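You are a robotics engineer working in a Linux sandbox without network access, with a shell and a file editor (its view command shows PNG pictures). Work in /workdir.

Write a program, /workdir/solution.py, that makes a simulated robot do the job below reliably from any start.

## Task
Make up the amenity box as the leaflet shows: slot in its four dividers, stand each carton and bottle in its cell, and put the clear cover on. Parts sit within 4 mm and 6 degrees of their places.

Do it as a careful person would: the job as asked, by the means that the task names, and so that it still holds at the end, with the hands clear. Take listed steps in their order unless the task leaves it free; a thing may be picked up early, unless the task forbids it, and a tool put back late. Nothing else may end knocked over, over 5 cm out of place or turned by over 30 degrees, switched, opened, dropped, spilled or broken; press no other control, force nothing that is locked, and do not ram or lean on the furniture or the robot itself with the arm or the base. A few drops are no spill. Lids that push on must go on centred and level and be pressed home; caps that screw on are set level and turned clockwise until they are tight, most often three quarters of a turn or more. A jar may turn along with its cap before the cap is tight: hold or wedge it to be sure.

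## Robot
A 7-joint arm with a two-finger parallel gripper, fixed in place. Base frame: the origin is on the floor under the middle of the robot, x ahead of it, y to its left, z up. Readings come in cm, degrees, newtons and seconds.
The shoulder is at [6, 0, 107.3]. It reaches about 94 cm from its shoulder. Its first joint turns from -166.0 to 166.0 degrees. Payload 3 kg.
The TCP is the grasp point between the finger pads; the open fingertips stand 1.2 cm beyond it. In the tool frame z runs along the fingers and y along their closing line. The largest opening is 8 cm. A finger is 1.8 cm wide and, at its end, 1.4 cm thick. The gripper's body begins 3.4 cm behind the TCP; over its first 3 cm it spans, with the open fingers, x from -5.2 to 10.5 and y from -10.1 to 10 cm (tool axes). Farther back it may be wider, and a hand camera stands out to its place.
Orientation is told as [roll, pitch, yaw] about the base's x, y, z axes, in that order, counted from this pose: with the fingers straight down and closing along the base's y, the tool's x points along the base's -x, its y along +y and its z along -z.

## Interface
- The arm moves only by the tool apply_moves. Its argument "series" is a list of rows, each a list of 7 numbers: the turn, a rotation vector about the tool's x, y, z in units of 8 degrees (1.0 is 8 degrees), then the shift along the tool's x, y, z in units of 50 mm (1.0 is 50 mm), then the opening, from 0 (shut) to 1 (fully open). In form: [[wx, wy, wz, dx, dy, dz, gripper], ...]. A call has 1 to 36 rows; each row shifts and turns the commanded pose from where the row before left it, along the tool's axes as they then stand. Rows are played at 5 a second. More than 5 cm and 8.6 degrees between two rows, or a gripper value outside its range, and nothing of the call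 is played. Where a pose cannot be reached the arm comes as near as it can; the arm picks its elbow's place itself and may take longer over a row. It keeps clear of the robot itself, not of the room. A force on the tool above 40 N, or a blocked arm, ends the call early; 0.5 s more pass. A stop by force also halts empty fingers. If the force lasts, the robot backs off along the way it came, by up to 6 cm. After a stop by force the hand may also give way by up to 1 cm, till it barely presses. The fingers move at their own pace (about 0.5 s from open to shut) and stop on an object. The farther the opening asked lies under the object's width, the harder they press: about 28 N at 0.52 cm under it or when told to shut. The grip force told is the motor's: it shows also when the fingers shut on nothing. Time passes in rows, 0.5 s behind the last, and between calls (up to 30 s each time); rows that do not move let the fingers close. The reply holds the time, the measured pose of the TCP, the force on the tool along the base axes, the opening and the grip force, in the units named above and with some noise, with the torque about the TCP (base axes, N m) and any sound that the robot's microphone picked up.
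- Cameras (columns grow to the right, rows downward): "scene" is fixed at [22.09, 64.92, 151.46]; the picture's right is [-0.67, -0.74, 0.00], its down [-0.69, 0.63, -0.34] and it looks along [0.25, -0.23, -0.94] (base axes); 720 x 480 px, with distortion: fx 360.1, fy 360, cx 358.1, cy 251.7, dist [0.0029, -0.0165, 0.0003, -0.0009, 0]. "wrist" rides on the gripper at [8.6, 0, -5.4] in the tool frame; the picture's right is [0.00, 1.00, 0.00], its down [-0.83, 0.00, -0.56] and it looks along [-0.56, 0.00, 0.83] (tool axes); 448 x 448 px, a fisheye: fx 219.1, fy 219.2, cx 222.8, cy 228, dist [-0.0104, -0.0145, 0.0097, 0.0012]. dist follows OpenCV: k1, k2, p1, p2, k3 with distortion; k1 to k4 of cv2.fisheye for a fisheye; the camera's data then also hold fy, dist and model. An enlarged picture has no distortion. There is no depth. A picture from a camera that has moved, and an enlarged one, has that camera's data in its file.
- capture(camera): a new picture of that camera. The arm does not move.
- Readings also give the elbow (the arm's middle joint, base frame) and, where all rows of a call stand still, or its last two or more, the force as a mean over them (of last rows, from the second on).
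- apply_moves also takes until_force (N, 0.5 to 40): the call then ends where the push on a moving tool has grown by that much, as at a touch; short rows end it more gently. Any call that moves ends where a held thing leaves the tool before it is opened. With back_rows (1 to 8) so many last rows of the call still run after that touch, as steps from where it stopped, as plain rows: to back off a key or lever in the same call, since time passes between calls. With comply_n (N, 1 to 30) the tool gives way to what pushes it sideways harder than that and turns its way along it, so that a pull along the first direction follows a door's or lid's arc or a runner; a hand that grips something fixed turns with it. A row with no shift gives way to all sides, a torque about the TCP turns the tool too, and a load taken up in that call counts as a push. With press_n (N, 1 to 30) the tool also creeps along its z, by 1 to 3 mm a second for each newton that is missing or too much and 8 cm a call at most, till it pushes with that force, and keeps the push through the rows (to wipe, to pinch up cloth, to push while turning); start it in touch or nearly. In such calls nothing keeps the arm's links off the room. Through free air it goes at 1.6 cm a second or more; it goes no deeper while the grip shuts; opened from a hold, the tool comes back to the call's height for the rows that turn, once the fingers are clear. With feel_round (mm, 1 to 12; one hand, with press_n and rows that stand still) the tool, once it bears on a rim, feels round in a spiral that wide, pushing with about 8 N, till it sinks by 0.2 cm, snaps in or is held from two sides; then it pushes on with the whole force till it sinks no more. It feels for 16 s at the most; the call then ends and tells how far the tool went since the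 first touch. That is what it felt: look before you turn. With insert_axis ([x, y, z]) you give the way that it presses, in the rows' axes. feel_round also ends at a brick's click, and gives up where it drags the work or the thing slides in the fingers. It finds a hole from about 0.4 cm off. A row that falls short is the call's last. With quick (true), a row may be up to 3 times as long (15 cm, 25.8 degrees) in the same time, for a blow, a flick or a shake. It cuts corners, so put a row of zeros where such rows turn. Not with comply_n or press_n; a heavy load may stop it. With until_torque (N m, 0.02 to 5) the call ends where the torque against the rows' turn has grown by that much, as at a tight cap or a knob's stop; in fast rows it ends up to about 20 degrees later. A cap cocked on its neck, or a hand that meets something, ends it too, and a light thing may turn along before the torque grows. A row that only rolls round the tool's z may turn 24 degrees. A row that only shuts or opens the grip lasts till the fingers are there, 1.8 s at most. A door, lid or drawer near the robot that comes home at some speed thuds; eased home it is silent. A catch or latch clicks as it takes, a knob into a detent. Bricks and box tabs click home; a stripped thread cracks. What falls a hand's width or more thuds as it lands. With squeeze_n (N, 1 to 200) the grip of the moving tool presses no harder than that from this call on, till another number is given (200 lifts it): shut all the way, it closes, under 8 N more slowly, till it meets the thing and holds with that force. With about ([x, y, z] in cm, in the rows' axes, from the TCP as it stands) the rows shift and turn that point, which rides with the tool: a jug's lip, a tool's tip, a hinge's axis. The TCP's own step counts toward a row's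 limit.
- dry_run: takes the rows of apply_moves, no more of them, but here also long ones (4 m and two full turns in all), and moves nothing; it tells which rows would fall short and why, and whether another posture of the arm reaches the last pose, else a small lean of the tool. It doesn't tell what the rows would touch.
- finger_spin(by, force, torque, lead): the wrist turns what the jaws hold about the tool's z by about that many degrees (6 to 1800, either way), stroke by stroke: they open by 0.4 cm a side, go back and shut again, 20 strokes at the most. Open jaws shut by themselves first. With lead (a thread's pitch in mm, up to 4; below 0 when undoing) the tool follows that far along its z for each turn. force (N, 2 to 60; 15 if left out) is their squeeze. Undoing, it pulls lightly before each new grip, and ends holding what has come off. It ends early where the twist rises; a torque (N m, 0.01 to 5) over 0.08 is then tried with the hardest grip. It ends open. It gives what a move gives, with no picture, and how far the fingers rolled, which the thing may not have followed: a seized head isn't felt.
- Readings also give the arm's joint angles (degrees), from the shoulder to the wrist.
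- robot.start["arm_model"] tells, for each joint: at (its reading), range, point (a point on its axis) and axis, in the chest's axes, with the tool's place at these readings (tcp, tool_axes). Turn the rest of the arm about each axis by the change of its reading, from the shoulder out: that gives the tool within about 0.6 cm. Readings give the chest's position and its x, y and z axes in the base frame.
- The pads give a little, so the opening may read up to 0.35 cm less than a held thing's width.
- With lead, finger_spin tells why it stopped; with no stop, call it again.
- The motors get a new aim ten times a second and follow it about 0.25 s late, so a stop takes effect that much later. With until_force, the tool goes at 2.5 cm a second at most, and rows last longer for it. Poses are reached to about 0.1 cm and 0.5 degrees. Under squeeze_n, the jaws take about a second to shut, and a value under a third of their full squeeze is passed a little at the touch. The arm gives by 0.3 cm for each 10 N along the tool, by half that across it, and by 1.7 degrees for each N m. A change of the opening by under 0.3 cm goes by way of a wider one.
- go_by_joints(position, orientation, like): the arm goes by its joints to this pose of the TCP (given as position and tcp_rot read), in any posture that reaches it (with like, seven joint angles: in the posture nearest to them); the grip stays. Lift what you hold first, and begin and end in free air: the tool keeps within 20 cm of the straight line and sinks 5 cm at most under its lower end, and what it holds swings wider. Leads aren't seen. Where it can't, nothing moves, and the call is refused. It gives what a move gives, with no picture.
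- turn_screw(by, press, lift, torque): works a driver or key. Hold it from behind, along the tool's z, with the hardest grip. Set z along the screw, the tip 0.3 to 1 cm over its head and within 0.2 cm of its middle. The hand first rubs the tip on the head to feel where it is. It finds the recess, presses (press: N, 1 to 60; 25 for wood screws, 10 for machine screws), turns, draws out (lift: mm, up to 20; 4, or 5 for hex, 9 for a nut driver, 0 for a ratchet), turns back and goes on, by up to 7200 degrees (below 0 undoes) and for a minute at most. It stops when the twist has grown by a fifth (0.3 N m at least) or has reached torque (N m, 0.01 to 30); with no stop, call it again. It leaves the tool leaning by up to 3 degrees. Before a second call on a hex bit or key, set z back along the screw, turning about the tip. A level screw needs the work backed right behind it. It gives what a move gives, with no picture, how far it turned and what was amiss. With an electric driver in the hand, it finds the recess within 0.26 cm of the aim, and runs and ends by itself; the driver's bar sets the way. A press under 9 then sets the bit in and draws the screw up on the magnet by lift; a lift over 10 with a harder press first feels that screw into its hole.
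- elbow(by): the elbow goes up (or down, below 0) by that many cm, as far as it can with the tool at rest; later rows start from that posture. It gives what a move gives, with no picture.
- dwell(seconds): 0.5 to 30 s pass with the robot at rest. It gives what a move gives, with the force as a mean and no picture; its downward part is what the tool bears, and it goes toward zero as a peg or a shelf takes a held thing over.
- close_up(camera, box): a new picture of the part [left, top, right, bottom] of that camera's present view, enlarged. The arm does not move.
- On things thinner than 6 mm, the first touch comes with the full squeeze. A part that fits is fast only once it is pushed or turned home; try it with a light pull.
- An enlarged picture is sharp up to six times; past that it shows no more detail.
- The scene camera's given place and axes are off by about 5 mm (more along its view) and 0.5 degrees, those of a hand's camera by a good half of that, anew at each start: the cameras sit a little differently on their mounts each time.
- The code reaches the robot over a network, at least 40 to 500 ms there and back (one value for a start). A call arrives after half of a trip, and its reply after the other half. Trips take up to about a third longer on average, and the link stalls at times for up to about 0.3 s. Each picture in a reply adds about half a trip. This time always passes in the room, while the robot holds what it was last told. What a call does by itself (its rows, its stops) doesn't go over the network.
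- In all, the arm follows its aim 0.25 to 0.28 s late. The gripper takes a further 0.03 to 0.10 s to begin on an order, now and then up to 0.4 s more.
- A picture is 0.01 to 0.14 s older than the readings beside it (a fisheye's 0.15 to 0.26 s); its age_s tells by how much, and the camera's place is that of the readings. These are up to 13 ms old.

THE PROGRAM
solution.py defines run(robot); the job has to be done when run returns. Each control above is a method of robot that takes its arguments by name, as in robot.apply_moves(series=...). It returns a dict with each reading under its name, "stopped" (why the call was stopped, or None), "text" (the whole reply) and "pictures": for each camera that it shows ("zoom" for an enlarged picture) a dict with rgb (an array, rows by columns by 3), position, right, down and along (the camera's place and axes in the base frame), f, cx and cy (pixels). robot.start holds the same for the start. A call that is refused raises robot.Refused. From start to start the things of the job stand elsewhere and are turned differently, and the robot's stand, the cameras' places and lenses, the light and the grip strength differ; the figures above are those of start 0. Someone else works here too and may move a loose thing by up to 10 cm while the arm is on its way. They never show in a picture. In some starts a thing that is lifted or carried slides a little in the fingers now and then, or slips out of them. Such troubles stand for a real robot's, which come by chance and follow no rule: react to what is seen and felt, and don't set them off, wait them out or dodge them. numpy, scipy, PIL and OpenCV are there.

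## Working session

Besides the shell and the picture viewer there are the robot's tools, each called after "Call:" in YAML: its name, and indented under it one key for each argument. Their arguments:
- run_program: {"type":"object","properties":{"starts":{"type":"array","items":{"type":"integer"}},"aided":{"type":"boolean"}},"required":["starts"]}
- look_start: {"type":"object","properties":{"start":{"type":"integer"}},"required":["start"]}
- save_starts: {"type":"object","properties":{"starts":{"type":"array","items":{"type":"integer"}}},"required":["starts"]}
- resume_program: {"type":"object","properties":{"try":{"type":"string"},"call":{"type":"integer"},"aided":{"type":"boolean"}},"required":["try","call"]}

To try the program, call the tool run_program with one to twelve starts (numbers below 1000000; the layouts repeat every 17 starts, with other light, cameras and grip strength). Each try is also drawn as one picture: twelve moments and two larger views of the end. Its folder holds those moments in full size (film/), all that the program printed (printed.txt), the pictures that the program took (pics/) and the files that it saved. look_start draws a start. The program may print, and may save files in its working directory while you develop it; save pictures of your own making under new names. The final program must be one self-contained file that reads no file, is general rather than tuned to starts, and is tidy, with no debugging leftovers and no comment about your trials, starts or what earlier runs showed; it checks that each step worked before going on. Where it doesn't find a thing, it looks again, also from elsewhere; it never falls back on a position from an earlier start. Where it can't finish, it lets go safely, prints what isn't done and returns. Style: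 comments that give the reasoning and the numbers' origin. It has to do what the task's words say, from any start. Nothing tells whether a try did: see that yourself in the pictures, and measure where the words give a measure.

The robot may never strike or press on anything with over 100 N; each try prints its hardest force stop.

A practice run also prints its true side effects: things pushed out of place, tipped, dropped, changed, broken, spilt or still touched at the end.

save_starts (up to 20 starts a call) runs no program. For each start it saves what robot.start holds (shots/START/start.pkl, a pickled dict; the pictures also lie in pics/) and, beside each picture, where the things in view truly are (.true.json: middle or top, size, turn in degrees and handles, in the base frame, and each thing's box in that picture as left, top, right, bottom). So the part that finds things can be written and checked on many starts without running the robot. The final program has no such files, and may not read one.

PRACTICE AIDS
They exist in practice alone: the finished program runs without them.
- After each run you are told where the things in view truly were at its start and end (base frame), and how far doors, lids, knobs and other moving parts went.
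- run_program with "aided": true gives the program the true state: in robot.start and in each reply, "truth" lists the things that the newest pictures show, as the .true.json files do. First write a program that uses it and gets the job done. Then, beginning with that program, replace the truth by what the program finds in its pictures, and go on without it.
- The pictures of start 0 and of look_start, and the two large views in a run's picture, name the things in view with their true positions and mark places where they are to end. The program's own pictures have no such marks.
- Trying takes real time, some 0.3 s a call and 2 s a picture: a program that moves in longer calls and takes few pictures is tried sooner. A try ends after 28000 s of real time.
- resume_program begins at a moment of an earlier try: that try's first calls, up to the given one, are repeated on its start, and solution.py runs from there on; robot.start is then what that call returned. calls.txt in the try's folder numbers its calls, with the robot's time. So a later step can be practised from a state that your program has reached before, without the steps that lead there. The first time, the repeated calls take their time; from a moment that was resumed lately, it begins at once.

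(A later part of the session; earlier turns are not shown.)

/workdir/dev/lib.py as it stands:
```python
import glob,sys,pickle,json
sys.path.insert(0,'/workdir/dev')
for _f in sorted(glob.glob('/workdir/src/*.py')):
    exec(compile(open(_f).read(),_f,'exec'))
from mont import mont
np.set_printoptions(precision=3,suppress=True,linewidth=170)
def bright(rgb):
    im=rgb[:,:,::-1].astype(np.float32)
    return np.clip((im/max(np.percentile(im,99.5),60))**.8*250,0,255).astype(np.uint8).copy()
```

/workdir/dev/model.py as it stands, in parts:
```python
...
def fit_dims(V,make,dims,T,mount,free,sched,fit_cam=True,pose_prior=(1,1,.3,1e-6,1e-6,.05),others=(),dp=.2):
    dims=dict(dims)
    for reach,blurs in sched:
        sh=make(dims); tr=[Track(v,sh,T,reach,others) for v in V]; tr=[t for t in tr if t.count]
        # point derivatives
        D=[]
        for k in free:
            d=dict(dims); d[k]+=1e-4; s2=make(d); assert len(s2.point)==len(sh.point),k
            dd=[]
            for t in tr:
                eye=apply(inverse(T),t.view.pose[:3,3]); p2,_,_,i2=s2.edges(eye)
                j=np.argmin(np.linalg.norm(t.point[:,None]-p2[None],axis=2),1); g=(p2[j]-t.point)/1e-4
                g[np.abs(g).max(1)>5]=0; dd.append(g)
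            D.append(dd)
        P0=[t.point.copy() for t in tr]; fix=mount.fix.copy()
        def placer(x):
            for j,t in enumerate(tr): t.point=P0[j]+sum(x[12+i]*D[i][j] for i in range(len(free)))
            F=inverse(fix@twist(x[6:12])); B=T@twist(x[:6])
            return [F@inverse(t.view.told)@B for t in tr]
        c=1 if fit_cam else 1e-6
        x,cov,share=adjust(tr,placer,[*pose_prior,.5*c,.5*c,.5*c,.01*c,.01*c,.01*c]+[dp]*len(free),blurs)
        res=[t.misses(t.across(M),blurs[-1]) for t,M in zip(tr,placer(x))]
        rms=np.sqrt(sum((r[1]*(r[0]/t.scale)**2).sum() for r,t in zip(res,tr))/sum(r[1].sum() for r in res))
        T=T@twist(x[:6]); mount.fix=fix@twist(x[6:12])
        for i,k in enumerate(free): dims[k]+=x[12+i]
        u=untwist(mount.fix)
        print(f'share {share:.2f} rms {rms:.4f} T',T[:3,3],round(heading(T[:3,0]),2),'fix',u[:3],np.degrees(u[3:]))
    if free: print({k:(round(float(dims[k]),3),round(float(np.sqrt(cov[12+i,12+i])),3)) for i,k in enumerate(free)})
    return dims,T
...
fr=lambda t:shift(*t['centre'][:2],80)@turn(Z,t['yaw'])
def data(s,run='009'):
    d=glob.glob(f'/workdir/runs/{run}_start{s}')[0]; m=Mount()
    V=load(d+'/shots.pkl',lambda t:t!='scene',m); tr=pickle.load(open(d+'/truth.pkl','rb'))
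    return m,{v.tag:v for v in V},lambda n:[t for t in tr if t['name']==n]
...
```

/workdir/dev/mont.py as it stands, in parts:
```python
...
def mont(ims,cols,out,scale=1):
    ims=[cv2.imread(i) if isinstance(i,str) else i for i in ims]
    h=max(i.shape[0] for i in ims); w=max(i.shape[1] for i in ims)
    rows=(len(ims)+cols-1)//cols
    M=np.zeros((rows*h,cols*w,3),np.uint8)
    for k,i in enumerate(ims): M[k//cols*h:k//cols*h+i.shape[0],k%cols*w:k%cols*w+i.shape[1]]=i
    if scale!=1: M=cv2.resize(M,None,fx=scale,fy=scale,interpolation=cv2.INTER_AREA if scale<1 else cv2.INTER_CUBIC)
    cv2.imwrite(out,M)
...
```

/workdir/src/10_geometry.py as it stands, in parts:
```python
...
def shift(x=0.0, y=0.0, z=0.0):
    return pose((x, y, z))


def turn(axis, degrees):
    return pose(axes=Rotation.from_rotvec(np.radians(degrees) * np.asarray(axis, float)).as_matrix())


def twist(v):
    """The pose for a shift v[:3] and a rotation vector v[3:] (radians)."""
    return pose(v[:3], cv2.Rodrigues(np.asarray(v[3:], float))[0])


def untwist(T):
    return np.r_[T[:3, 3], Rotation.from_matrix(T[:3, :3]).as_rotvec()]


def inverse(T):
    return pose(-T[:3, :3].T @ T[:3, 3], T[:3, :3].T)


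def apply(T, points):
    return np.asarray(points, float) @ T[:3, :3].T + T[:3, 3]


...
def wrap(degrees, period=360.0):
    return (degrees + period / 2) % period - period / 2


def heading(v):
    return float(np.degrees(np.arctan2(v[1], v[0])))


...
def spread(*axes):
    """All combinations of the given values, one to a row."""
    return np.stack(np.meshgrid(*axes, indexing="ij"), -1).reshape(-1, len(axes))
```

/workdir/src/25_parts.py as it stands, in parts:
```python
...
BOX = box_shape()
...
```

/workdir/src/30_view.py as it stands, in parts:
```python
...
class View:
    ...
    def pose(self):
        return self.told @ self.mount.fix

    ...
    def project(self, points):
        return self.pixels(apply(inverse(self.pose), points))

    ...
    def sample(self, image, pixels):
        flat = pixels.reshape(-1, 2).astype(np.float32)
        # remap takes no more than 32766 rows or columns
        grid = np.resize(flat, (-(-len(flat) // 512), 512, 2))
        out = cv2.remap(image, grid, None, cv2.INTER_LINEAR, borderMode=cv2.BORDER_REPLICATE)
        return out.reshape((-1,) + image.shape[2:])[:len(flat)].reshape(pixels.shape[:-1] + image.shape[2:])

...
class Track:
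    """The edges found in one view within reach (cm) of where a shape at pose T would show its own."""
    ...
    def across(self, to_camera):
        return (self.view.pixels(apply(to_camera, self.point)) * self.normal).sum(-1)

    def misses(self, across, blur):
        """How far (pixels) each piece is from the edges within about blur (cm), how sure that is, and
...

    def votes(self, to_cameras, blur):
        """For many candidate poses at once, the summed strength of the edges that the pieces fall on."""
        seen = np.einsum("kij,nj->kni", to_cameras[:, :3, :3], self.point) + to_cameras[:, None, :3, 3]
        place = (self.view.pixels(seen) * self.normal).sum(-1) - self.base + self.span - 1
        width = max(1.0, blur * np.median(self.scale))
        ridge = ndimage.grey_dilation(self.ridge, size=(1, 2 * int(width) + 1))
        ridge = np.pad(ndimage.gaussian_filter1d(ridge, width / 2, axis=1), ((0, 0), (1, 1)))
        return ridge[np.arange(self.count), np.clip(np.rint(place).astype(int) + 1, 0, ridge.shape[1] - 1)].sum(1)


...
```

Call:
run_program:
  starts: [36,39,41,42,43,44,45,46,47,48,49,50]
  aided: true

```text
start 36: the program ran to its end; ended at 42 s after 26 calls; force stops 0; side effects: none; picture: runs/010_start36/film.png
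truly, at the start (base frame, cm): amenity box middle [58.3, 54.7, 81.7], turned -46.0 degrees; plain long divider middle [40.5, 68.1, 82.2], turned 44.0 degrees; grooved long divider middle [43.0, 65.5, 82.2], turned 44.0 degrees; short divider middle [41.7, 59.6, 82.2], turned 44.0 degrees; short divider middle [48.9, 66.6, 82.2], turned 44.0 degrees; dental kit carton middle [53.1, 39.5, 82.0], turned 129.0 degrees; dental kit carton middle [60.7, 39.3, 82.0], turned -45.0 degrees; shower cap carton middle [75.0, 24.1, 82.3], turned 138.0 degrees; sewing kit carton middle [82.3, 17.4, 82.3], turned -148.0 degrees; lotion bottle middle [67.1, 26.7, 82.9], turned -114.0 degrees; lotion bottle middle [66.9, 40.7, 82.9], turned -114.0 degrees; clear cover middle [30.2, 75.4, 84.4], turned 46.0 degrees; divider rack middle [42.9, 65.6, 80.8], turned -46.0 degrees; leaflet middle [67.0, 69.1, 94.3], turned -45.0 degrees
truly, at the end (base frame, cm): amenity box middle [58.3, 54.7, 81.7], turned -46.0 degrees; plain long divider middle [40.5, 68.1, 82.2], turned 44.0 degrees; grooved long divider middle [43.0, 65.5, 82.2], turned 44.0 degrees; short divider middle [41.7, 59.6, 82.2], turned 44.0 degrees; short divider middle [48.9, 66.6, 82.2], turned 44.0 degrees; dental kit carton middle [53.1, 39.5, 82.0], turned 129.0 degrees; dental kit carton middle [60.7, 39.3, 82.0], turned -45.0 degrees; shower cap carton middle [75.0, 24.1, 82.3], turned 138.0 degrees; sewing kit carton middle [82.3, 17.4, 82.3], turned -148.0 degrees; lotion bottle middle [67.1, 26.7, 82.9], turned -114.0 degrees; lotion bottle middle [66.9, 40.7, 82.9], turned -114.0 degrees; clear cover middle [30.2, 75.4, 84.4], turned 46.0 degrees; leaflet middle [67.0, 69.1, 94.3], turned -45.0 degrees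; divider rack middle [42.9, 65.6, 80.8], turned -46.0 degrees; top amenity cupboard drawer middle [74.5, 32.1, 63.0], slid to 0.0 (shut 0.0, open 30.8)
truly, parts that move: top amenity cupboard drawer slides from 0 (shut) to 308 (open) mm: 0 at the start, 0 to 0 on the way, 0 at the end

start 39: the program ran to its end; ended at 42 s after 26 calls; force stops 0; side effects: none; picture: runs/010_start39/film.png
truly, at the start (base frame, cm): amenity box middle [44.3, 54.4, 81.7], turned -45.0 degrees; plain long divider middle [23.5, 67.9, 82.2], turned 51.0 degrees; grooved long divider middle [26.3, 65.6, 82.2], turned 51.0 degrees; short divider middle [25.7, 59.6, 82.2], turned 51.0 degrees; short divider middle [32.1, 67.4, 82.2], turned 51.0 degrees; dental kit carton middle [43.4, 36.6, 82.0], turned -20.0 degrees; dental kit carton middle [62.3, 24.6, 82.0], turned 140.0 degrees; shower cap carton middle [33.0, 45.9, 82.3], turned -178.0 degrees; sewing kit carton middle [61.3, 16.9, 82.3], turned -20.0 degrees; lotion bottle middle [60.0, 46.9, 82.9], turned 58.0 degrees; lotion bottle middle [73.3, 25.5, 82.9], turned -90.0 degrees; clear cover middle [20.4, 78.4, 84.4], turned 43.0 degrees; divider rack middle [26.2, 65.7, 80.8], turned -39.0 degrees; leaflet middle [54.9, 67.5, 94.3], turned -43.0 degrees
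truly, at the end (base frame, cm): amenity box middle [44.3, 54.4, 81.7], turned -45.0 degrees; plain long divider middle [23.5, 67.9, 82.2], turned 51.0 degrees; grooved long divider middle [26.3, 65.6, 82.2], turned 51.0 degrees; short divider middle [25.7, 59.6, 82.2], turned 51.0 degrees; short divider middle [32.1, 67.4, 82.2], turned 51.0 degrees; dental kit carton middle [43.4, 36.6, 82.0], turned -20.0 degrees; dental kit carton middle [62.3, 24.6, 82.0], turned 140.0 degrees; shower cap carton middle [33.0, 45.9, 82.3], turned -178.0 degrees; sewing kit carton middle [61.3, 16.9, 82.3], turned -20.0 degrees; lotion bottle middle [60.0, 46.9, 82.9], turned 58.0 degrees; lotion bottle middle [73.3, 25.5, 82.9], turned -90.0 degrees; clear cover middle [20.4, 78.4, 84.4], turned 43.0 degrees; leaflet middle [54.9, 67.5, 94.3], turned -43.0 degrees; divider rack middle [26.2, 65.7, 80.8], turned -39.0 degrees; top amenity cupboard drawer middle [60.4, 32.1, 63.0], slid to 0.0 (shut 0.0, open 30.8)
truly, parts that move: top amenity cupboard drawer slides from 0 (shut) to 308 (open) mm: 0 at the start, 0 to 0 on the way, 0 at the end

start 41: the program ran to its end; ended at 40 s after 26 calls; force stops 0; side effects: none; picture: runs/010_start41/film.png
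truly, at the start (base frame, cm): amenity box middle [37.2, 57.3, 81.7], turned -42.0 degrees; plain long divider middle [21.2, 73.5, 82.2], turned 45.0 degrees; grooved long divider middle [23.8, 71.0, 82.2], turned 45.0 degrees; short divider middle [22.6, 65.1, 82.2], turned 45.0 degrees; short divider middle [29.7, 72.1, 82.2], turned 45.0 degrees; dental kit carton middle [45.0, 42.6, 82.0], turned 42.0 degrees; dental kit carton middle [74.9, 33.3, 82.0], turned -107.0 degrees; shower cap carton middle [50.6, 26.6, 82.3], turned 147.0 degrees; sewing kit carton middle [58.0, 28.6, 82.3], turned 59.0 degrees; lotion bottle middle [61.2, 23.0, 82.9], turned 63.0 degrees; lotion bottle middle [68.7, 46.2, 82.9], turned 121.0 degrees; clear cover middle [13.3, 79.4, 84.4], turned 44.0 degrees
truly, at the end (base frame, cm): amenity box middle [37.2, 57.3, 81.7], turned -42.0 degrees; plain long divider middle [21.2, 73.5, 82.2], turned 45.0 degrees; grooved long divider middle [23.8, 71.0, 82.2], turned 45.0 degrees; short divider middle [22.6, 65.1, 82.2], turned 45.0 degrees; short divider middle [29.7, 72.1, 82.2], turned 45.0 degrees; dental kit carton middle [45.0, 42.6, 82.0], turned 42.0 degrees; dental kit carton middle [74.9, 33.3, 82.0], turned -107.0 degrees; shower cap carton middle [50.6, 26.6, 82.3], turned 147.0 degrees; sewing kit carton middle [58.0, 28.6, 82.3], turned 59.0 degrees; lotion bottle middle [61.2, 23.0, 82.9], turned 63.0 degrees; lotion bottle middle [68.7, 46.2, 82.9], turned 121.0 degrees; clear cover middle [13.3, 79.4, 84.4], turned 44.0 degrees; leaflet middle [50.7, 71.5, 94.3], turned -47.0 degrees; divider rack middle [23.7, 71.1, 80.8], turned -45.0 degrees
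truly, parts that move: top amenity cupboard drawer slides from 0 (shut) to 308 (open) mm: 0 at the start, 0 to 0 on the way, 0 at the end

start 42: the program ran to its end; ended at 48 s after 26 calls; force stops 0; side effects: none; picture: runs/010_start42/film.png
truly, at the start (base frame, cm): amenity box middle [48.3, 55.4, 81.7], turned -48.0 degrees; plain long divider middle [31.8, 70.0, 82.2], turned 45.0 degrees; grooved long divider middle [34.4, 67.4, 82.2], turned 45.0 degrees; short divider middle [33.2, 61.5, 82.2], turned 45.0 degrees; short divider middle [40.3, 68.6, 82.2], turned 45.0 degrees; dental kit carton middle [38.9, 47.6, 82.0], turned 134.0 degrees; dental kit carton middle [67.0, 42.7, 82.0], turned 63.0 degrees; shower cap carton middle [59.9, 26.7, 82.3], turned 153.0 degrees; sewing kit carton middle [81.5, 37.8, 82.3], turned -54.0 degrees; lotion bottle middle [72.8, 25.7, 82.9], turned -42.0 degrees; lotion bottle middle [53.2, 34.5, 82.9], turned -104.0 degrees; clear cover middle [22.7, 73.7, 84.4], turned 46.0 degrees
truly, at the end (base frame, cm): amenity box middle [48.3, 55.4, 81.7], turned -48.0 degrees; plain long divider middle [31.8, 70.0, 82.2], turned 45.0 degrees; grooved long divider middle [34.4, 67.4, 82.2], turned 45.0 degrees; short divider middle [33.2, 61.5, 82.2], turned 45.0 degrees; short divider middle [40.3, 68.6, 82.2], turned 45.0 degrees; dental kit carton middle [38.9, 47.6, 82.0], turned 134.0 degrees; dental kit carton middle [67.0, 42.7, 82.0], turned 63.0 degrees; shower cap carton middle [59.9, 26.7, 82.3], turned 153.0 degrees; sewing kit carton middle [81.5, 37.8, 82.3], turned -54.0 degrees; lotion bottle middle [72.8, 25.7, 82.9], turned -42.0 degrees; lotion bottle middle [53.2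, 34.5, 82.9], turned -104.0 degrees; clear cover middle [22.7, 73.7, 84.4], turned 46.0 degrees; leaflet middle [56.0, 73.4, 94.3], turned -45.0 degrees; divider rack middle [34.3, 67.5, 80.8], turned -45.0 degrees; top amenity cupboard drawer middle [67.4, 32.1, 63.0], slid to 0.0 (shut 0.0, open 30.8)
truly, parts that move: top amenity cupboard drawer slides from 0 (shut) to 308 (open) mm: 0 at the start, 0 to 0 on the way, 0 at the end

start 43: the program ran to its end; ended at 46 s after 26 calls; force stops 0; side effects: none; picture: runs/010_start43/film.png
truly, at the start (base frame, cm): amenity box middle [39.4, 67.0, 81.7], turned -49.0 degrees; plain long divider middle [21.2, 80.6, 82.2], turned 45.0 degrees; grooved long divider middle [23.8, 78.0, 82.2], turned 45.0 degrees; short divider middle [22.6, 72.1, 82.2], turned 45.0 degrees; short divider middle [29.7, 79.2, 82.2], turned 45.0 degrees; dental kit carton middle [48.1, 52.4, 82.0], turned 45.0 degrees; dental kit carton middle [61.3, 30.9, 82.0], turned -34.0 degrees; shower cap carton middle [59.2, 53.3, 82.3], turned -159.0 degrees; sewing kit carton middle [37.6, 50.1, 82.3], turned -140.0 degrees; lotion bottle middle [65.0, 48.1, 82.9], turned 70.0 degrees; lotion bottle middle [48.4, 44.2, 82.9], turned -83.0 degrees; clear cover middle [12.9, 85.5, 84.4], turned 53.0 degrees
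truly, at the end (base frame, cm): amenity box middle [39.4, 67.0, 81.7], turned -49.0 degrees; plain long divider middle [21.2, 80.6, 82.2], turned 45.0 degrees; grooved long divider middle [23.8, 78.0, 82.2], turned 45.0 degrees; short divider middle [22.6, 72.1, 82.2], turned 45.0 degrees; short divider middle [29.7, 79.2, 82.2], turned 45.0 degrees; dental kit carton middle [48.1, 52.4, 82.0], turned 45.0 degrees; dental kit carton middle [61.3, 30.9, 82.0], turned -34.0 degrees; shower cap carton middle [59.2, 53.3, 82.3], turned -159.0 degrees; sewing kit carton middle [37.6, 50.1, 82.3], turned -140.0 degrees; lotion bottle middle [65.0, 48.1, 82.9], turned 70.0 degrees; lotion bottle middle [48.4, 44.2, 82.9], turned -83.0 degrees; clear cover middle [12.9, 85.5, 84.4], turned 53.0 degrees; leaflet middle [50.5, 80.2, 94.3], turned -44.0 degrees; divider rack middle [23.7, 78.1, 80.8], turned -45.0 degrees; top amenity cupboard drawer middle [56.8, 42.7, 63.0], slid to 0.0 (shut 0.0, open 30.8)
truly, parts that move: top amenity cupboard drawer slides from 0 (shut) to 308 (open) mm: 0 at the start, 0 to 0 on the way, 0 at the end

start 44: the program ran to its end; ended at 51 s after 26 calls; force stops 0; side effects: none; picture: runs/010_start44/film.png
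truly, at the start (base frame, cm): amenity box middle [57.3, 53.5, 81.7], turned -33.0 degrees; plain long divider middle [39.7, 69.8, 82.2], turned 43.0 degrees; grooved long divider middle [42.2, 67.2, 82.2], turned 43.0 degrees; short divider middle [40.8, 61.3, 82.2], turned 43.0 degrees; short divider middle [48.1, 68.1, 82.2], turned 43.0 degrees; dental kit carton middle [66.8, 42.1, 82.0], turned 45.0 degrees; dental kit carton middle [70.7, 38.0, 82.0], turned 49.0 degrees; shower cap carton middle [45.3, 46.2, 82.3], turned -57.0 degrees; sewing kit carton middle [73.5, 24.3, 82.3], turned 23.0 degrees; lotion bottle middle [80.4, 21.9, 82.9], turned 45.0 degrees; lotion bottle middle [76.8, 34.9, 82.9], turned -22.0 degrees; clear cover middle [29.5, 75.2, 84.4], turned -149.0 degrees
truly, at the end (base frame, cm): amenity box middle [57.3, 53.5, 81.7], turned -33.0 degrees; plain long divider middle [39.7, 69.8, 82.2], turned 43.0 degrees; grooved long divider middle [42.2, 67.2, 82.2], turned 43.0 degrees; short divider middle [40.8, 61.3, 82.2], turned 43.0 degrees; short divider middle [48.1, 68.1, 82.2], turned 43.0 degrees; dental kit carton middle [66.8, 42.1, 82.0], turned 45.0 degrees; dental kit carton middle [70.7, 38.0, 82.0], turned 49.0 degrees; shower cap carton middle [45.3, 46.2, 82.3], turned -57.0 degrees; sewing kit carton middle [73.5, 24.3, 82.3], turned 23.0 degrees; lotion bottle middle [80.4, 21.9, 82.9], turned 45.0 degrees; lotion bottle middle [76.8, 34.9, 82.9], turned -22.0 degrees; clear cover middle [29.5, 75.2, 84.4], turned -149.0 degrees; leaflet middle [72.8, 64.6, 94.3], turned -46.0 degrees; divider rack middle [42.1, 67.3, 80.8], turned -47.0 degrees; top amenity cupboard drawer middle [74.5, 32.1, 63.0], slid to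 0.0 (shut 0.0, open 30.8)
truly, parts that move: top amenity cupboard drawer slides from 0 (shut) to 308 (open) mm: 0 at the start, 0 to 0 on the way, 0 at the end

start 45: the program ran to its end; ended at 49 s after 26 calls; force stops 0; side effects: none; picture: runs/010_start45/film.png
truly, at the start (base frame, cm): amenity box middle [48.6, 50.4, 81.7], turned -152.0 degrees; plain long divider middle [34.9, 65.4, 82.2], turned 50.0 degrees; grooved long divider middle [37.7, 63.1, 82.2], turned 50.0 degrees; short divider middle [37.0, 57.1, 82.2], turned 50.0 degrees; short divider middle [43.4, 64.8, 82.2], turned 50.0 degrees; dental kit carton middle [79.4, 41.9, 82.0], turned -135.0 degrees; dental kit carton middle [63.0, 34.0, 82.0], turned 61.0 degrees; shower cap carton middle [68.5, 26.4, 82.3], turned 68.0 degrees; sewing kit carton middle [86.8, 21.7, 82.3], turned -50.0 degrees; lotion bottle middle [56.5, 40.0, 82.9], turned 118.0 degrees; lotion bottle middle [80.5, 17.8, 82.9], turned -108.0 degrees; clear cover middle [26.5, 72.3, 84.4], turned 49.0 degrees
truly, at the end (base frame, cm): amenity box middle [48.6, 50.4, 81.7], turned -152.0 degrees; plain long divider middle [34.9, 65.4, 82.2], turned 50.0 degrees; grooved long divider middle [37.7, 63.1, 82.2], turned 50.0 degrees; short divider middle [37.0, 57.1, 82.2], turned 50.0 degrees; short divider middle [43.4, 64.8, 82.2], turned 50.0 degrees; dental kit carton middle [79.4, 41.9, 82.0], turned -135.0 degrees; dental kit carton middle [63.0, 34.0, 82.0], turned 61.0 degrees; shower cap carton middle [68.5, 26.4, 82.3], turned 68.0 degrees; sewing kit carton middle [86.8, 21.7, 82.3], turned -50.0 degrees; lotion bottle middle [56.5, 40.0, 82.9], turned 118.0 degrees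; lotion bottle middle [80.5, 17.8, 82.9], turned -108.0 degrees; clear cover middle [26.5, 72.3, 84.4], turned 49.0 degrees; divider rack middle [37.6, 63.2, 80.8], turned -40.0 degrees; leaflet middle [65.3, 63.9, 94.3], turned -45.0 degrees
truly, parts that move: top amenity cupboard drawer slides from 0 (shut) to 308 (open) mm: 0 at the start, 0 to 0 on the way, 0 at the end

start 46: the program ran to its end; ended at 44 s after 26 calls; force stops 0; side effects: none; picture: runs/010_start46/film.png
truly, at the start (base frame, cm): amenity box middle [48.2, -43.3, 81.7], turned 76.0 degrees; plain long divider middle [66.2, -27.5, 82.2], turned -44.0 degrees; grooved long divider middle [63.7, -30.1, 82.2], turned -44.0 degrees; short divider middle [57.8, -29.1, 82.2], turned -44.0 degrees; short divider middle [65.0, -36.0, 82.2], turned -44.0 degrees; dental kit carton middle [38.5, -56.2, 82.0], turned -45.0 degrees; dental kit carton middle [32.4, -84.2, 82.0], turned -128.0 degrees; shower cap carton middle [16.9, -72.5, 82.3], turned -41.0 degrees; sewing kit carton middle [34.9, -64.5, 82.3], turned -84.0 degrees; lotion bottle middle [29.1, -75.0, 82.9], turned 67.0 degrees; lotion bottle middle [20.6, -57.9, 82.9], turned 84.0 degrees; clear cover middle [75.7, -24.4, 84.4], turned -47.0 degrees; divider rack middle [63.8, -30.0, 80.8], turned -134.0 degrees
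truly, at the end (base frame, cm): amenity box middle [48.2, -43.3, 81.7], turned 76.0 degrees; plain long divider middle [66.2, -27.5, 82.2], turned -44.0 degrees; grooved long divider middle [63.7, -30.1, 82.2], turned -44.0 degrees; short divider middle [57.8, -29.1, 82.2], turned -44.0 degrees; short divider middle [65.0, -36.0, 82.2], turned -44.0 degrees; dental kit carton middle [38.5, -56.2, 82.0], turned -45.0 degrees; dental kit carton middle [32.4, -84.2, 82.0], turned -128.0 degrees; shower cap carton middle [16.9, -72.5, 82.3], turned -41.0 degrees; sewing kit carton middle [34.9, -64.5, 82.3], turned -84.0 degrees; lotion bottle middle [29.1, -75.0, 82.9], turned 67.0 degrees; lotion bottle middle [20.6, -57.9, 82.9], turned 84.0 degrees; clear cover middle [75.7, -24.4, 84.4], turned -47.0 degrees; divider rack middle [63.8, -30.0, 80.8], turned -134.0 degrees; leaflet middle [63.9, -58.2, 94.3], turned -135.0 degrees; top amenity cupboard drawer middle [28.5, -63.9, 63.0], slid to 0.0 (shut 0.0, open 30.8)
truly, parts that move: top amenity cupboard drawer slides from 0 (shut) to 308 (open) mm: 0 at the start, 0 to 0 on the way, 0 at the end

start 47: the program ran to its end; ended at 42 s after 26 calls; force stops 0; side effects: none; picture: runs/010_start47/film.png
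truly, at the start (base frame, cm): amenity box middle [41.5, 48.2, 81.7], turned -43.0 degrees; plain long divider middle [23.0, 60.7, 82.2], turned 45.0 degrees; grooved long divider middle [25.6, 58.1, 82.2], turned 45.0 degrees; short divider middle [24.5, 52.2, 82.2], turned 45.0 degrees; short divider middle [31.5, 59.3, 82.2], turned 45.0 degrees; dental kit carton middle [53.5, 28.8, 82.0], turned 135.0 degrees; dental kit carton middle [79.1, 24.6, 82.0], turned 38.0 degrees; shower cap carton middle [32.2, 41.6, 82.3], turned 116.0 degrees; sewing kit carton middle [63.0, 40.3, 82.3], turned 43.0 degrees; lotion bottle middle [49.4, 24.2, 82.9], turned 89.0 degrees; lotion bottle middle [42.1, 30.6, 82.9], turned 109.0 degrees; clear cover middle [19.0, 72.3, 84.4], turned -132.0 degrees; divider rack middle [25.5, 58.2, 80.8], turned -45.0 degrees; leaflet middle [51.2, 64.4, 94.3], turned -42.0 degrees
truly, at the end (base frame, cm): amenity box middle [41.5, 48.2, 81.7], turned -43.0 degrees; plain long divider middle [23.0, 60.7, 82.2], turned 45.0 degrees; grooved long divider middle [25.6, 58.1, 82.2], turned 45.0 degrees; short divider middle [24.5, 52.2, 82.2], turned 45.0 degrees; short divider middle [31.5, 59.3, 82.2], turned 45.0 degrees; dental kit carton middle [53.5, 28.8, 82.0], turned 135.0 degrees; dental kit carton middle [79.1, 24.6, 82.0], turned 38.0 degrees; shower cap carton middle [32.2, 41.6, 82.3], turned 116.0 degrees; sewing kit carton middle [63.0, 40.3, 82.3], turned 43.0 degrees; lotion bottle middle [49.4, 24.2, 82.9], turned 89.0 degrees; lotion bottle middle [42.1, 30.6, 82.9], turned 109.0 degrees; clear cover middle [19.0, 72.3, 84.4], turned -132.0 degrees; leaflet middle [51.2, 64.4, 94.3], turned -42.0 degrees; divider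 rack middle [25.5, 58.2, 80.8], turned -45.0 degrees; top amenity cupboard drawer middle [60.4, 25.0, 63.0], slid to 0.0 (shut 0.0, open 30.8)
truly, parts that move: top amenity cupboard drawer slides from 0 (shut) to 308 (open) mm: 0 at the start, 0 to 0 on the way, 0 at the end

start 48: the program ran to its end; ended at 45 s after 26 calls; force stops 0; side effects: none; picture: runs/010_start48/film.png
truly, at the start (base frame, cm): amenity box middle [42.3, 55.8, 81.7], turned 58.0 degrees; plain long divider middle [27.5, 71.3, 82.2], turned 32.0 degrees; grooved long divider middle [29.5, 68.2, 82.2], turned 32.0 degrees; short divider middle [27.0, 62.7, 82.2], turned 32.0 degrees; short divider middle [35.5, 68.0, 82.2], turned 32.0 degrees; dental kit carton middle [53.2, 49.8, 82.0], turned 40.0 degrees; dental kit carton middle [58.2, 46.6, 82.0], turned 46.0 degrees; shower cap carton middle [69.6, 24.8, 82.3], turned -102.0 degrees; sewing kit carton middle [64.5, 40.6, 82.3], turned -142.0 degrees; lotion bottle middle [58.9, 31.9, 82.9], turned -79.0 degrees; lotion bottle middle [72.9, 43.5, 82.9], turned -174.0 degrees; clear cover middle [19.4, 84.6, 84.4], turned 46.0 degrees; divider rack middle [29.4, 68.3, 80.8], turned -58.0 degrees
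truly, at the end (base frame, cm): amenity box middle [42.3, 55.8, 81.7], turned 58.0 degrees; plain long divider middle [27.5, 71.3, 82.2], turned 32.0 degrees; grooved long divider middle [29.5, 68.2, 82.2], turned 32.0 degrees; short divider middle [27.0, 62.7, 82.2], turned 32.0 degrees; short divider middle [35.5, 68.0, 82.2], turned 32.0 degrees; dental kit carton middle [53.2, 49.8, 82.0], turned 40.0 degrees; dental kit carton middle [58.2, 46.6, 82.0], turned 46.0 degrees; shower cap carton middle [69.6, 24.8, 82.3], turned -102.0 degrees; sewing kit carton middle [64.5, 40.6, 82.3], turned -142.0 degrees; lotion bottle middle [58.9, 31.9, 82.9], turned -79.0 degrees; lotion bottle middle [72.9, 43.5, 82.9], turned -174.0 degrees; clear cover middle [19.4, 84.6, 84.4], turned 46.0 degrees; divider rack middle [29.4, 68.3, 80.8], turned -58.0 degrees; leaflet middle [53.0, 76.0, 94.3], turned -45.0 degrees
truly, parts that move: top amenity cupboard drawer slides from 0 (shut) to 308 (open) mm: 0 at the start, 0 to 0 on the way, 0 at the end

start 49: the program ran to its end; ended at 47 s after 26 calls; force stops 0; side effects: none; picture: runs/010_start49/film.png
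truly, at the start (base frame, cm): amenity box middle [38.6, 52.5, 81.7], turned -41.0 degrees; plain long divider middle [24.7, 70.0, 82.2], turned 45.0 degrees; grooved long divider middle [27.3, 67.4, 82.2], turned 45.0 degrees; short divider middle [26.2, 61.5, 82.2], turned 45.0 degrees; short divider middle [33.2, 68.6, 82.2], turned 45.0 degrees; dental kit carton middle [52.7, 43.3, 82.0], turned 47.0 degrees; dental kit carton middle [65.5, 24.5, 82.0], turned -135.0 degrees; shower cap carton middle [68.0, 16.6, 82.3], turned -105.0 degrees; sewing kit carton middle [73.8, 36.7, 82.3], turned -78.0 degrees; lotion bottle middle [64.4, 46.2, 82.9], turned 111.0 degrees; lotion bottle middle [35.7, 41.4, 82.9], turned 163.0 degrees; clear cover middle [15.0, 74.8, 84.4], turned 42.0 degrees; divider rack middle [27.2, 67.5, 80.8], turned -45.0 degrees
truly, at the end (base frame, cm): amenity box middle [38.6, 52.5, 81.7], turned -41.0 degrees; plain long divider middle [24.7, 70.0, 82.2], turned 45.0 degrees; grooved long divider middle [27.3, 67.4, 82.2], turned 45.0 degrees; short divider middle [26.2, 61.5, 82.2], turned 45.0 degrees; short divider middle [33.2, 68.6, 82.2], turned 45.0 degrees; dental kit carton middle [52.7, 43.3, 82.0], turned 47.0 degrees; dental kit carton middle [65.5, 24.5, 82.0], turned -135.0 degrees; shower cap carton middle [68.0, 16.6, 82.3], turned -105.0 degrees; sewing kit carton middle [73.8, 36.7, 82.3], turned -78.0 degrees; lotion bottle middle [64.4, 46.2, 82.9], turned 111.0 degrees; lotion bottle middle [35.7, 41.4, 82.9], turned 163.0 degrees; clear cover middle [15.0, 74.8, 84.4], turned 42.0 degrees; divider rack middle [27.2, 67.5, 80.8], turned -45.0 degrees; leaflet middle [52.4, 70.1, 94.3], turned -44.0 degrees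; top amenity cupboard drawer middle [60.3, 32.1, 63.0], slid to 0.0 (shut 0.0, open 30.8)
truly, parts that move: top amenity cupboard drawer slides from 0 (shut) to 308 (open) mm: 0 at the start, 0 to 0 on the way, 0 at the end

start 50: the program ran to its end; ended at 41 s after 26 calls; force stops 0; side effects: none; picture: runs/010_start50/film.png
truly, at the start (base frame, cm): amenity box middle [44.7, 59.2, 81.7], turned 135.0 degrees; plain long divider middle [23.1, 74.8, 82.2], turned 39.0 degrees; grooved long divider middle [25.4, 71.9, 82.2], turned 39.0 degrees; short divider middle [23.6, 66.2, 82.2], turned 39.0 degrees; short divider middle [31.4, 72.4, 82.2], turned 39.0 degrees; dental kit carton middle [37.7, 49.3, 82.0], turned 118.0 degrees; dental kit carton middle [55.6, 44.9, 82.0], turned 34.0 degrees; shower cap carton middle [72.8, 54.0, 82.3], turned 99.0 degrees; sewing kit carton middle [59.3, 34.0, 82.3], turned -3.0 degrees; lotion bottle middle [70.7, 39.4, 82.9], turned 90.0 degrees; lotion bottle middle [67.6, 31.2, 82.9], turned -180.0 degrees; clear cover middle [15.8, 82.2, 84.4], turned 49.0 degrees
truly, at the end (base frame, cm): amenity box middle [44.7, 59.2, 81.7], turned 135.0 degrees; plain long divider middle [23.1, 74.8, 82.2], turned 39.0 degrees; grooved long divider middle [25.4, 71.9, 82.2], turned 39.0 degrees; short divider middle [23.6, 66.2, 82.2], turned 39.0 degrees; short divider middle [31.4, 72.4, 82.2], turned 39.0 degrees; dental kit carton middle [37.7, 49.3, 82.0], turned 118.0 degrees; dental kit carton middle [55.6, 44.9, 82.0], turned 34.0 degrees; shower cap carton middle [72.8, 54.0, 82.3], turned 99.0 degrees; sewing kit carton middle [59.3, 34.0, 82.3], turned -3.0 degrees; lotion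 bottle middle [70.7, 39.4, 82.9], turned 90.0 degrees; lotion bottle middle [67.6, 31.2, 82.9], turned -180.0 degrees; clear cover middle [15.8, 82.2, 84.4], turned 49.0 degrees; leaflet middle [54.7, 74.5, 94.3], turned -45.0 degrees; divider rack middle [25.3, 72.0, 80.8], turned -51.0 degrees; top amenity cupboard drawer middle [60.4, 39.1, 63.0], slid to 0.0 (shut 0.0, open 30.8)
truly, parts that move: top amenity cupboard drawer slides from 0 (shut) to 308 (open) mm: 0 at the start, 0 to 0 on the way, 0 at the end
```

```bash
cd /workdir/dev
cat > t7.py <<'P'
from model import *
S=[36,39,41,42,43,44,45,46,47,48,49,50]
ims=[]
for s in S:
    m,V,by=data(s,'010'); B=fr(by('amenity box')[0]); L=fr(by('leaflet')[0])@shift(y=-7.25)@turn(X,-15)
    q=apply(inverse(B),L[:3,3]); e=apply(inverse(L@turn(X,15)),apply(B,[[0,1.73,0],[0,2.95,0],[0,0,0]]))
    print(s,s%17,'leaflet in box',q,'yaw',round(wrap(heading(L[:3,0])-heading(B[:3,0]))),'gap',-e[:,1])
    v=V['leaflet']; g=spread(np.linspace(11,0,130),[0],np.linspace(-21,21,500))[:,::-1].reshape(130,500,3)
    ims.append(bright(v.sample(v.rgb,v.project(apply(L,g)))))
mont(ims,3,'a.png')
P
python3 t7.py
```

```text
36 2 leaflet in box [-4.188  9.012  0.   ] yaw 1 gap [7.354 6.135 9.084]
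39 5 leaflet in box [-1.515  9.513  0.   ] yaw 2 gap [7.831 6.612 9.56 ]
41 7 leaflet in box [-0.101 12.364  0.   ] yaw -5 gap [10.584  9.369 12.308]
42 8 leaflet in box [-7.845 10.527  0.   ] yaw 3 gap [ 9.195  7.977 10.923]
43 9 leaflet in box [-2.048  9.815  0.   ] yaw 5 gap [8.233 7.017 9.956]
44 10 leaflet in box [ 5.323 10.687  0.   ] yaw -13 gap [ 9.925  8.736 11.61 ]
45 11 leaflet in box [-14.15  -1.96   0.  ] yaw 107 gap [14.61  14.967 14.105]
46 12 leaflet in box [ -6.925 -12.624   0.   ] yaw 149 gap [15.87  16.916 14.387]
47 13 leaflet in box [-3.828 11.214  0.   ] yaw 1 gap [ 9.55  8.33 11.28]
48 14 leaflet in box [15.737  3.261  0.   ] yaw -103 gap [14.989 15.263 14.6  ]
49 15 leaflet in box [-1.511 15.096  0.   ] yaw -3 gap [13.269 12.051 14.997]
50 16 leaflet in box [  3.748 -10.64    0.   ] yaw -180 gap [12.37 13.59 10.64]
```

View /workdir/dev/a.png

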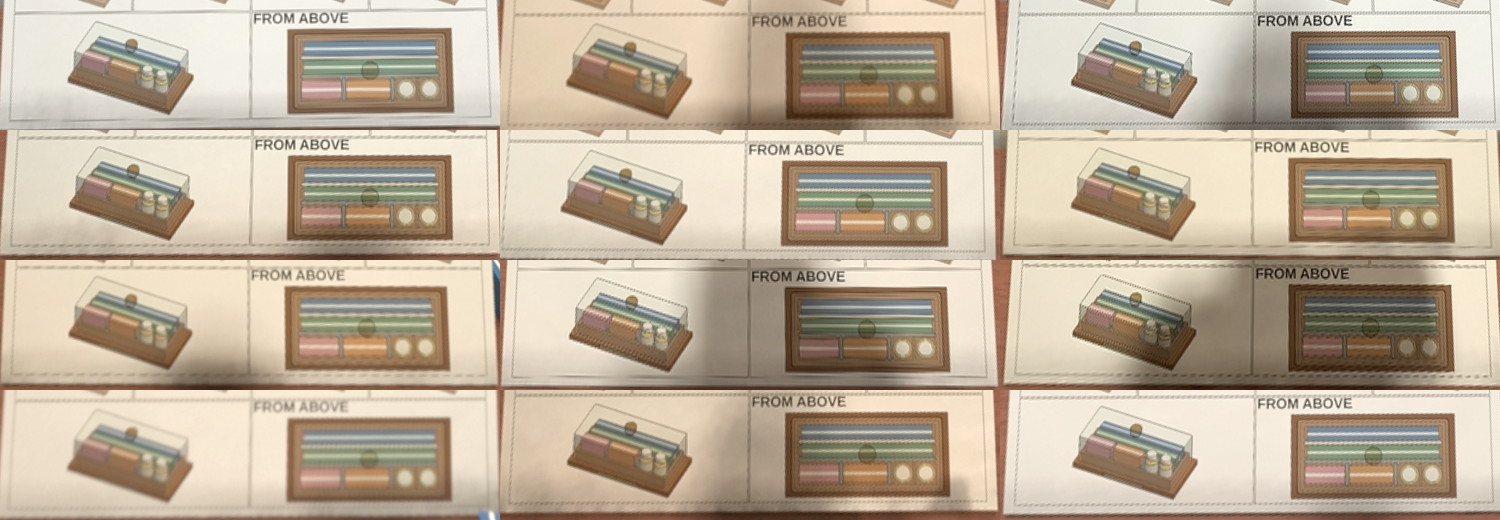

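```bash
cd /workdir
python3 - <<'P'
s=open('src/30_view.py').read()
a=s.index('    def votes(self'); 
s=s[:a]+'''    def votes(self, moves, blur):
        """The summed strength of the edges that the pieces fall on, for many sets of moves (pixels) at once."""
        width = max(1.0, blur * np.median(self.scale))
        ridge = ndimage.grey_dilation(self.ridge, size=(1, 2 * int(width / 2) + 1))
        ridge = np.pad(ndimage.gaussian_filter1d(ridge, width / 2, axis=1), ((0, 0), (1, 1)))
        place = np.clip((moves + (self.span + 0.5)).astype(int), 0, ridge.shape[1] - 1)
        return ridge[np.arange(self.count), place].sum(1)


def linearise(tracks, placer, size):
    """Where the tracks' pieces show under the parameters x, as a function, and its slopes at zero;
    placer(x) gives each track's shape-to-camera pose."""
    def predict(x):
        return [t.across(T) for t, T in zip(tracks, placer(x))]

    at = np.concatenate(predict(np.zeros(size)))
    return predict, np.stack([(np.concatenate(predict(1e-4 * e)) - at) / 1e-4 for e in np.eye(size)], 1)


def adjust(tracks, placer, prior, blurs, mean=0.0):
    """Gauss-Newton for the parameters under which the tracks' edges fit; they are expected within prior
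    of mean. The edges are matched ever more narrowly, by blurs (cm). Returns the parameters and, for
    each piece, how surely it found an edge."""
    prior, x = np.maximum(prior, 1e-6), np.zeros(len(prior))
    predict, slopes = linearise(tracks, placer, len(x))
    for blur in np.repeat(blurs, 3):
        miss, sure, sigma = map(np.concatenate, zip(*[t.misses(a, blur) for t, a in zip(tracks, predict(x))]))
        weighted = slopes * (sure / sigma ** 2)[:, None]
        x += np.linalg.solve(weighted.T @ slopes + np.diag(prior ** -2), weighted.T @ miss + (mean - x) / prior ** 2)
    return x, sure


def fit(views, shape, T, spans, others=(), pivot=None):
    """The pose near T at which the shape's edges lie on those in the views, and the share of them that do.
    spans: how far it may be shifted (cm) along and turned (degrees) about the axes of pivot, a frame
    that is the shape's own if left out."""
    pivot = T if pivot is None else pivot
    held = inverse(pivot) @ T
    corners = apply(held, shape.corners)
    spans = np.r_[spans[:3], np.radians(spans[3:])]
    sways = spans * np.r_[1, 1, 1, [np.linalg.norm(np.cross(e, corners), axis=1).max() for e in (X, Y, Z)]]
    reach, at, share = max(0.3, np.linalg.norm(sways)), pivot, 0.0
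    # A grid of poses first, since a shape's many parallel edges would trap a descent; then two descents.
    for reach, blurs in ((reach, None), (max(0.35, reach / 4), (0.1, 0.05)), (0.2, (0.04, 0.02))):
        tracks = [t for t in (Track(v, shape, at @ held, reach, others) for v in views) if t.count]
        if sum(t.count for t in tracks) < 8:
            return T, 0.0
        cameras = [inverse(t.view.pose) @ at for t in tracks]

        def placer(x):
            return [camera @ twist(x) @ held for camera in cameras]

        if blurs:
            x, sure = adjust(tracks, placer, spans / 2, blurs, untwist(inverse(at) @ pivot))
            share = float(sure.mean())
        else:
            step = 0.08
            while np.prod(2 * (sways // step) + 1) > 6000:
                step *= 1.15
            grid = spread(*[np.arange(-n, n + 1) * span / max(n, 1) for n, span in zip(sways // step, spans)])
            slopes = np.split(linearise(tracks, placer, 6)[1], np.cumsum([t.count for t in tracks]))
            x = grid[np.argmax(sum(t.votes(grid @ s.T, step) for t, s in zip(tracks, slopes)))]
        at = at @ twist(x)
    return at @ held, share
'''
open('src/30_view.py','w').write(s)
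s=open('dev/model.py').read()
s=s.replace("x,cov,share=adjust(tr,placer,[*pose_prior,.5*c,.5*c,.5*c,.01*c,.01*c,.01*c]+[dp]*len(free),blurs)","x,sure=adjust(tr,placer,[*pose_prior,.5*c,.5*c,.5*c,.01*c,.01*c,.01*c]+[dp]*len(free),blurs); share=sure.mean()")
s=s.replace("print({k:(round(float(dims[k]),3),round(float(np.sqrt(cov[12+i,12+i])),3)) for i,k in enumerate(free)})","print({k:round(float(dims[k]),3) for k in free})")
open('dev/model.py','w').write(s)
P
cd dev && cat > t8.py <<'P'
from model import *
import time
from scipy.optimize import least_squares
S=[36,39,41,42,43,44,45,46,47,48,49,50]
def calibrate(m,views,T):
    fits=[fit([v],BOX,T,(1.3,1.3,0.8,0,0,3)) for v in views]
    pts=BOX.corners
    def res(x):
        B=T@twist([*x[:3],0,0,x[3]]); F=twist(x[4:])
        return np.r_[np.concatenate([(apply(inverse(v.told@F)@B,pts)-apply(inverse(v.pose)@f,pts)).ravel() for v,(f,_) in zip(views,fits)]),x[4:7]*.1,x[7:]*10]
    x=least_squares(res,np.zeros(10),loss='soft_l1',f_scale=.1).x
    T=T@twist([*x[:3],0,0,x[3]]); m.fix=twist(x[4:])
    for reach,blurs in ((.4,(.1,.05)),(.2,(.04,.02)),(.2,(.02,))):
        tr=[Track(v,BOX,T,reach) for v in views]
        def placer(x): return [inverse(t.view.pose@twist(x[6:]))@T@twist(x[:6]) for t in tr]
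        x,sure=adjust(tr,placer,[1,1,1,0,0,.05,.5,.5,.5,.01,.01,.01],blurs)
        T=T@twist(x[:6]); m.fix=m.fix@twist(x[6:])
    return T,sure.mean(),[round(s,2) for _,s in fits]
if __name__=='__main__':
  out={}
  for s in S:
    m,V,by=data(s,'010'); B=fr(by('amenity box')[0]); t=time.time()
    views=[V[f'box{k}'] for k in range(5)]
    T,sh,ss=calibrate(m,views,B@shift(.3,-.3)@turn(Z,1)); u=untwist(m.fix); out[s]=(m.fix,T)
    print(s,(T-B)[:3,3],round(wrap(heading(T[:3,0])-heading(B[:3,0])),2),round(sh,2),ss,u[:3],np.degrees(u[3:]),round(time.time()-t,1))
    per=[fit([v],BOX,T,(.3,.3,0,0,0,1)) for v in views]; flip=[fit([v],BOX,T@turn(Z,180),(.3,.3,0,0,0,1))[1] for v in views]
    print('    per view mm',np.array([untwist(inverse(T)@f)[[0,1,5]]*[10,10,96] for f,_ in per]).round(2).tolist(),np.round([p[1]-f for p,f in zip(per,flip)],2))
  pickle.dump(out,open('cal010.pkl','wb'))
P
python3 t8.py
```

```text
36 [-0.008 -0.071 -0.126] -0.09 0.77 [0.78, 0.82, 0.78, 0.69, 0.79] [-0.096  0.047  0.147] [0.069 0.205 0.23 ] 0.6
    per view mm [[-0.02, 0.15, 0.0], [0.07, -0.05, 0.1], [-0.03, -0.14, -0.21], [-0.06, 0.09, -0.21], [0.02, -0.0, 0.03]] [0.16 0.14 0.15 0.12 0.13]
39 [-0.016  0.032 -0.061] 0.26 0.76 [0.77, 0.78, 0.74, 0.7, 0.81] [-0.098  0.158 -0.08 ] [-0.287  0.107  0.169] 0.4
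    per view mm [[0.05, 0.13, 0.04], [-0.04, -0.05, 0.07], [0.02, -0.05, -0.18], [-0.02, -0.13, -0.04], [-0.01, 0.03, 0.05]] [0.16 0.15 0.17 0.12 0.13]
41 [-0.013  0.059 -0.041] 0.35 0.78 [0.79, 0.78, 0.76, 0.77, 0.59] [0.104 0.298 0.09 ] [-0.203  0.17  -0.026] 0.5
    per view mm [[0.04, -0.05, -0.02], [-0.01, 0.04, 0.01], [-0.07, 0.0, -0.19], [-0.03, 0.09, 0.14], [0.01, -0.03, 0.06]] [0.15 0.14 0.15 0.11 0.11]
42 [-0.01  -0.008 -0.078] -0.36 0.76 [0.64, 0.78, 0.66, 0.74, 0.78] [ 0.09  -0.008  0.059] [0.226 0.026 0.155] 0.7
    per view mm [[0.0, -0.0, -0.03], [-0.11, 0.08, 0.05], [0.08, -0.19, -0.28], [-0.24, -0.06, -0.01], [0.11, 0.02, 0.08]] [0.15 0.14 0.15 0.13 0.13]
43 [-0.12  -0.074 -0.092] 0.12 0.78 [0.78, 0.81, 0.79, 0.7, 0.58] [-0.047  0.141  0.134] [ 0.116 -0.397 -0.208] 0.6
    per view mm [[-0.16, 0.12, 0.05], [0.2, 0.03, 0.02], [-0.04, -0.2, -0.21], [-0.09, 0.09, 0.13], [0.01, -0.04, -0.02]] [0.14 0.13 0.15 0.09 0.13]
44 [-0.013  0.003 -0.03 ] 0.02 0.76 [0.8, 0.75, 0.76, 0.72, 0.79] [ 0.297 -0.191 -0.142] [-0.162 -0.09  -0.044] 0.7
    per view mm [[0.11, -0.02, 0.04], [-0.15, -0.09, 0.24], [0.03, 0.03, -0.11], [-0.01, -0.23, -0.29], [-0.02, 0.04, 0.01]] [0.16 0.15 0.14 0.11 0.14]
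45 [ 0.066 -0.055 -0.072] 0.6 0.74 [0.76, 0.76, 0.72, 0.71, 0.8] [-0.176 -0.17  -0.263] [-0.072  0.176 -0.279] 0.9
    per view mm [[-0.12, 0.02, -0.06], [0.01, 0.1, 0.18], [0.14, -0.16, -0.03], [-0.44, 0.0, 0.06], [0.02, 0.03, -0.0]] [0.11 0.14 0.11 0.08 0.14]
46 [ 0.073  0.029 -0.033] 0.01 0.78 [0.81, 0.81, 0.79, 0.72, 0.78] [-0.304  0.285 -0.435] [ 0.339  0.348 -0.011] 0.7
    per view mm [[-0.13, 0.02, -0.16], [-0.04, 0.07, 0.07], [0.1, -0.06, 0.07], [0.03, -0.28, -0.22], [0.0, 0.04, 0.1]] [0.13 0.12 0.1  0.08 0.13]
47 [-0.076  0.049 -0.095] -0.45 0.78 [0.81, 0.81, 0.78, 0.77, 0.56] [ 0.108 -0.035 -0.147] [0.17  0.045 0.249] 0.6
    per view mm [[-0.03, -0.12, 0.01], [0.02, 0.08, 0.02], [0.01, -0.04, -0.25], [-0.04, 0.29, 0.08], [0.05, -0.04, 0.04]] [0.15 0.12 0.14 0.13 0.12]
48 [0.059 0.016 0.01 ] 0.01 0.75 [0.75, 0.74, 0.79, 0.7, 0.77] [-0.07   0.37  -0.059] [ 0.324  0.04  -0.025] 0.6
    per view mm [[0.05, 0.05, -0.03], [0.07, -0.16, 0.06], [-0.11, 0.07, -0.04], [0.2, -0.0, 0.05], [-0.09, -0.03, 0.01]] [0.13 0.11 0.14 0.1  0.16]
49 [ 0.015 -0.104 -0.061] -0.07 0.75 [0.77, 0.73, 0.75, 0.62, 0.76] [-0.075 -0.098  0.093] [ 0.286 -0.134  0.273] 0.5
    per view mm [[-0.01, 0.08, -0.03], [0.02, 0.02, 0.05], [-0.21, -0.14, -0.26], [0.05, 0.13, -0.32], [0.11, -0.02, 0.11]] [0.16 0.13 0.16 0.12 0.12]
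50 [-0.017 -0.056  0.015] 0.02 0.76 [0.8, 0.76, 0.79, 0.68, 0.82] [0.407 0.113 0.072] [ 0.338 -0.242  0.467] 0.6
    per view mm [[0.01, -0.04, 0.07], [-0.09, -0.08, -0.07], [0.1, 0.19, -0.3], [0.2, -0.16, 0.16], [-0.1, 0.03, 0.08]] [0.11 0.08 0.14 0.12 0.12]
```

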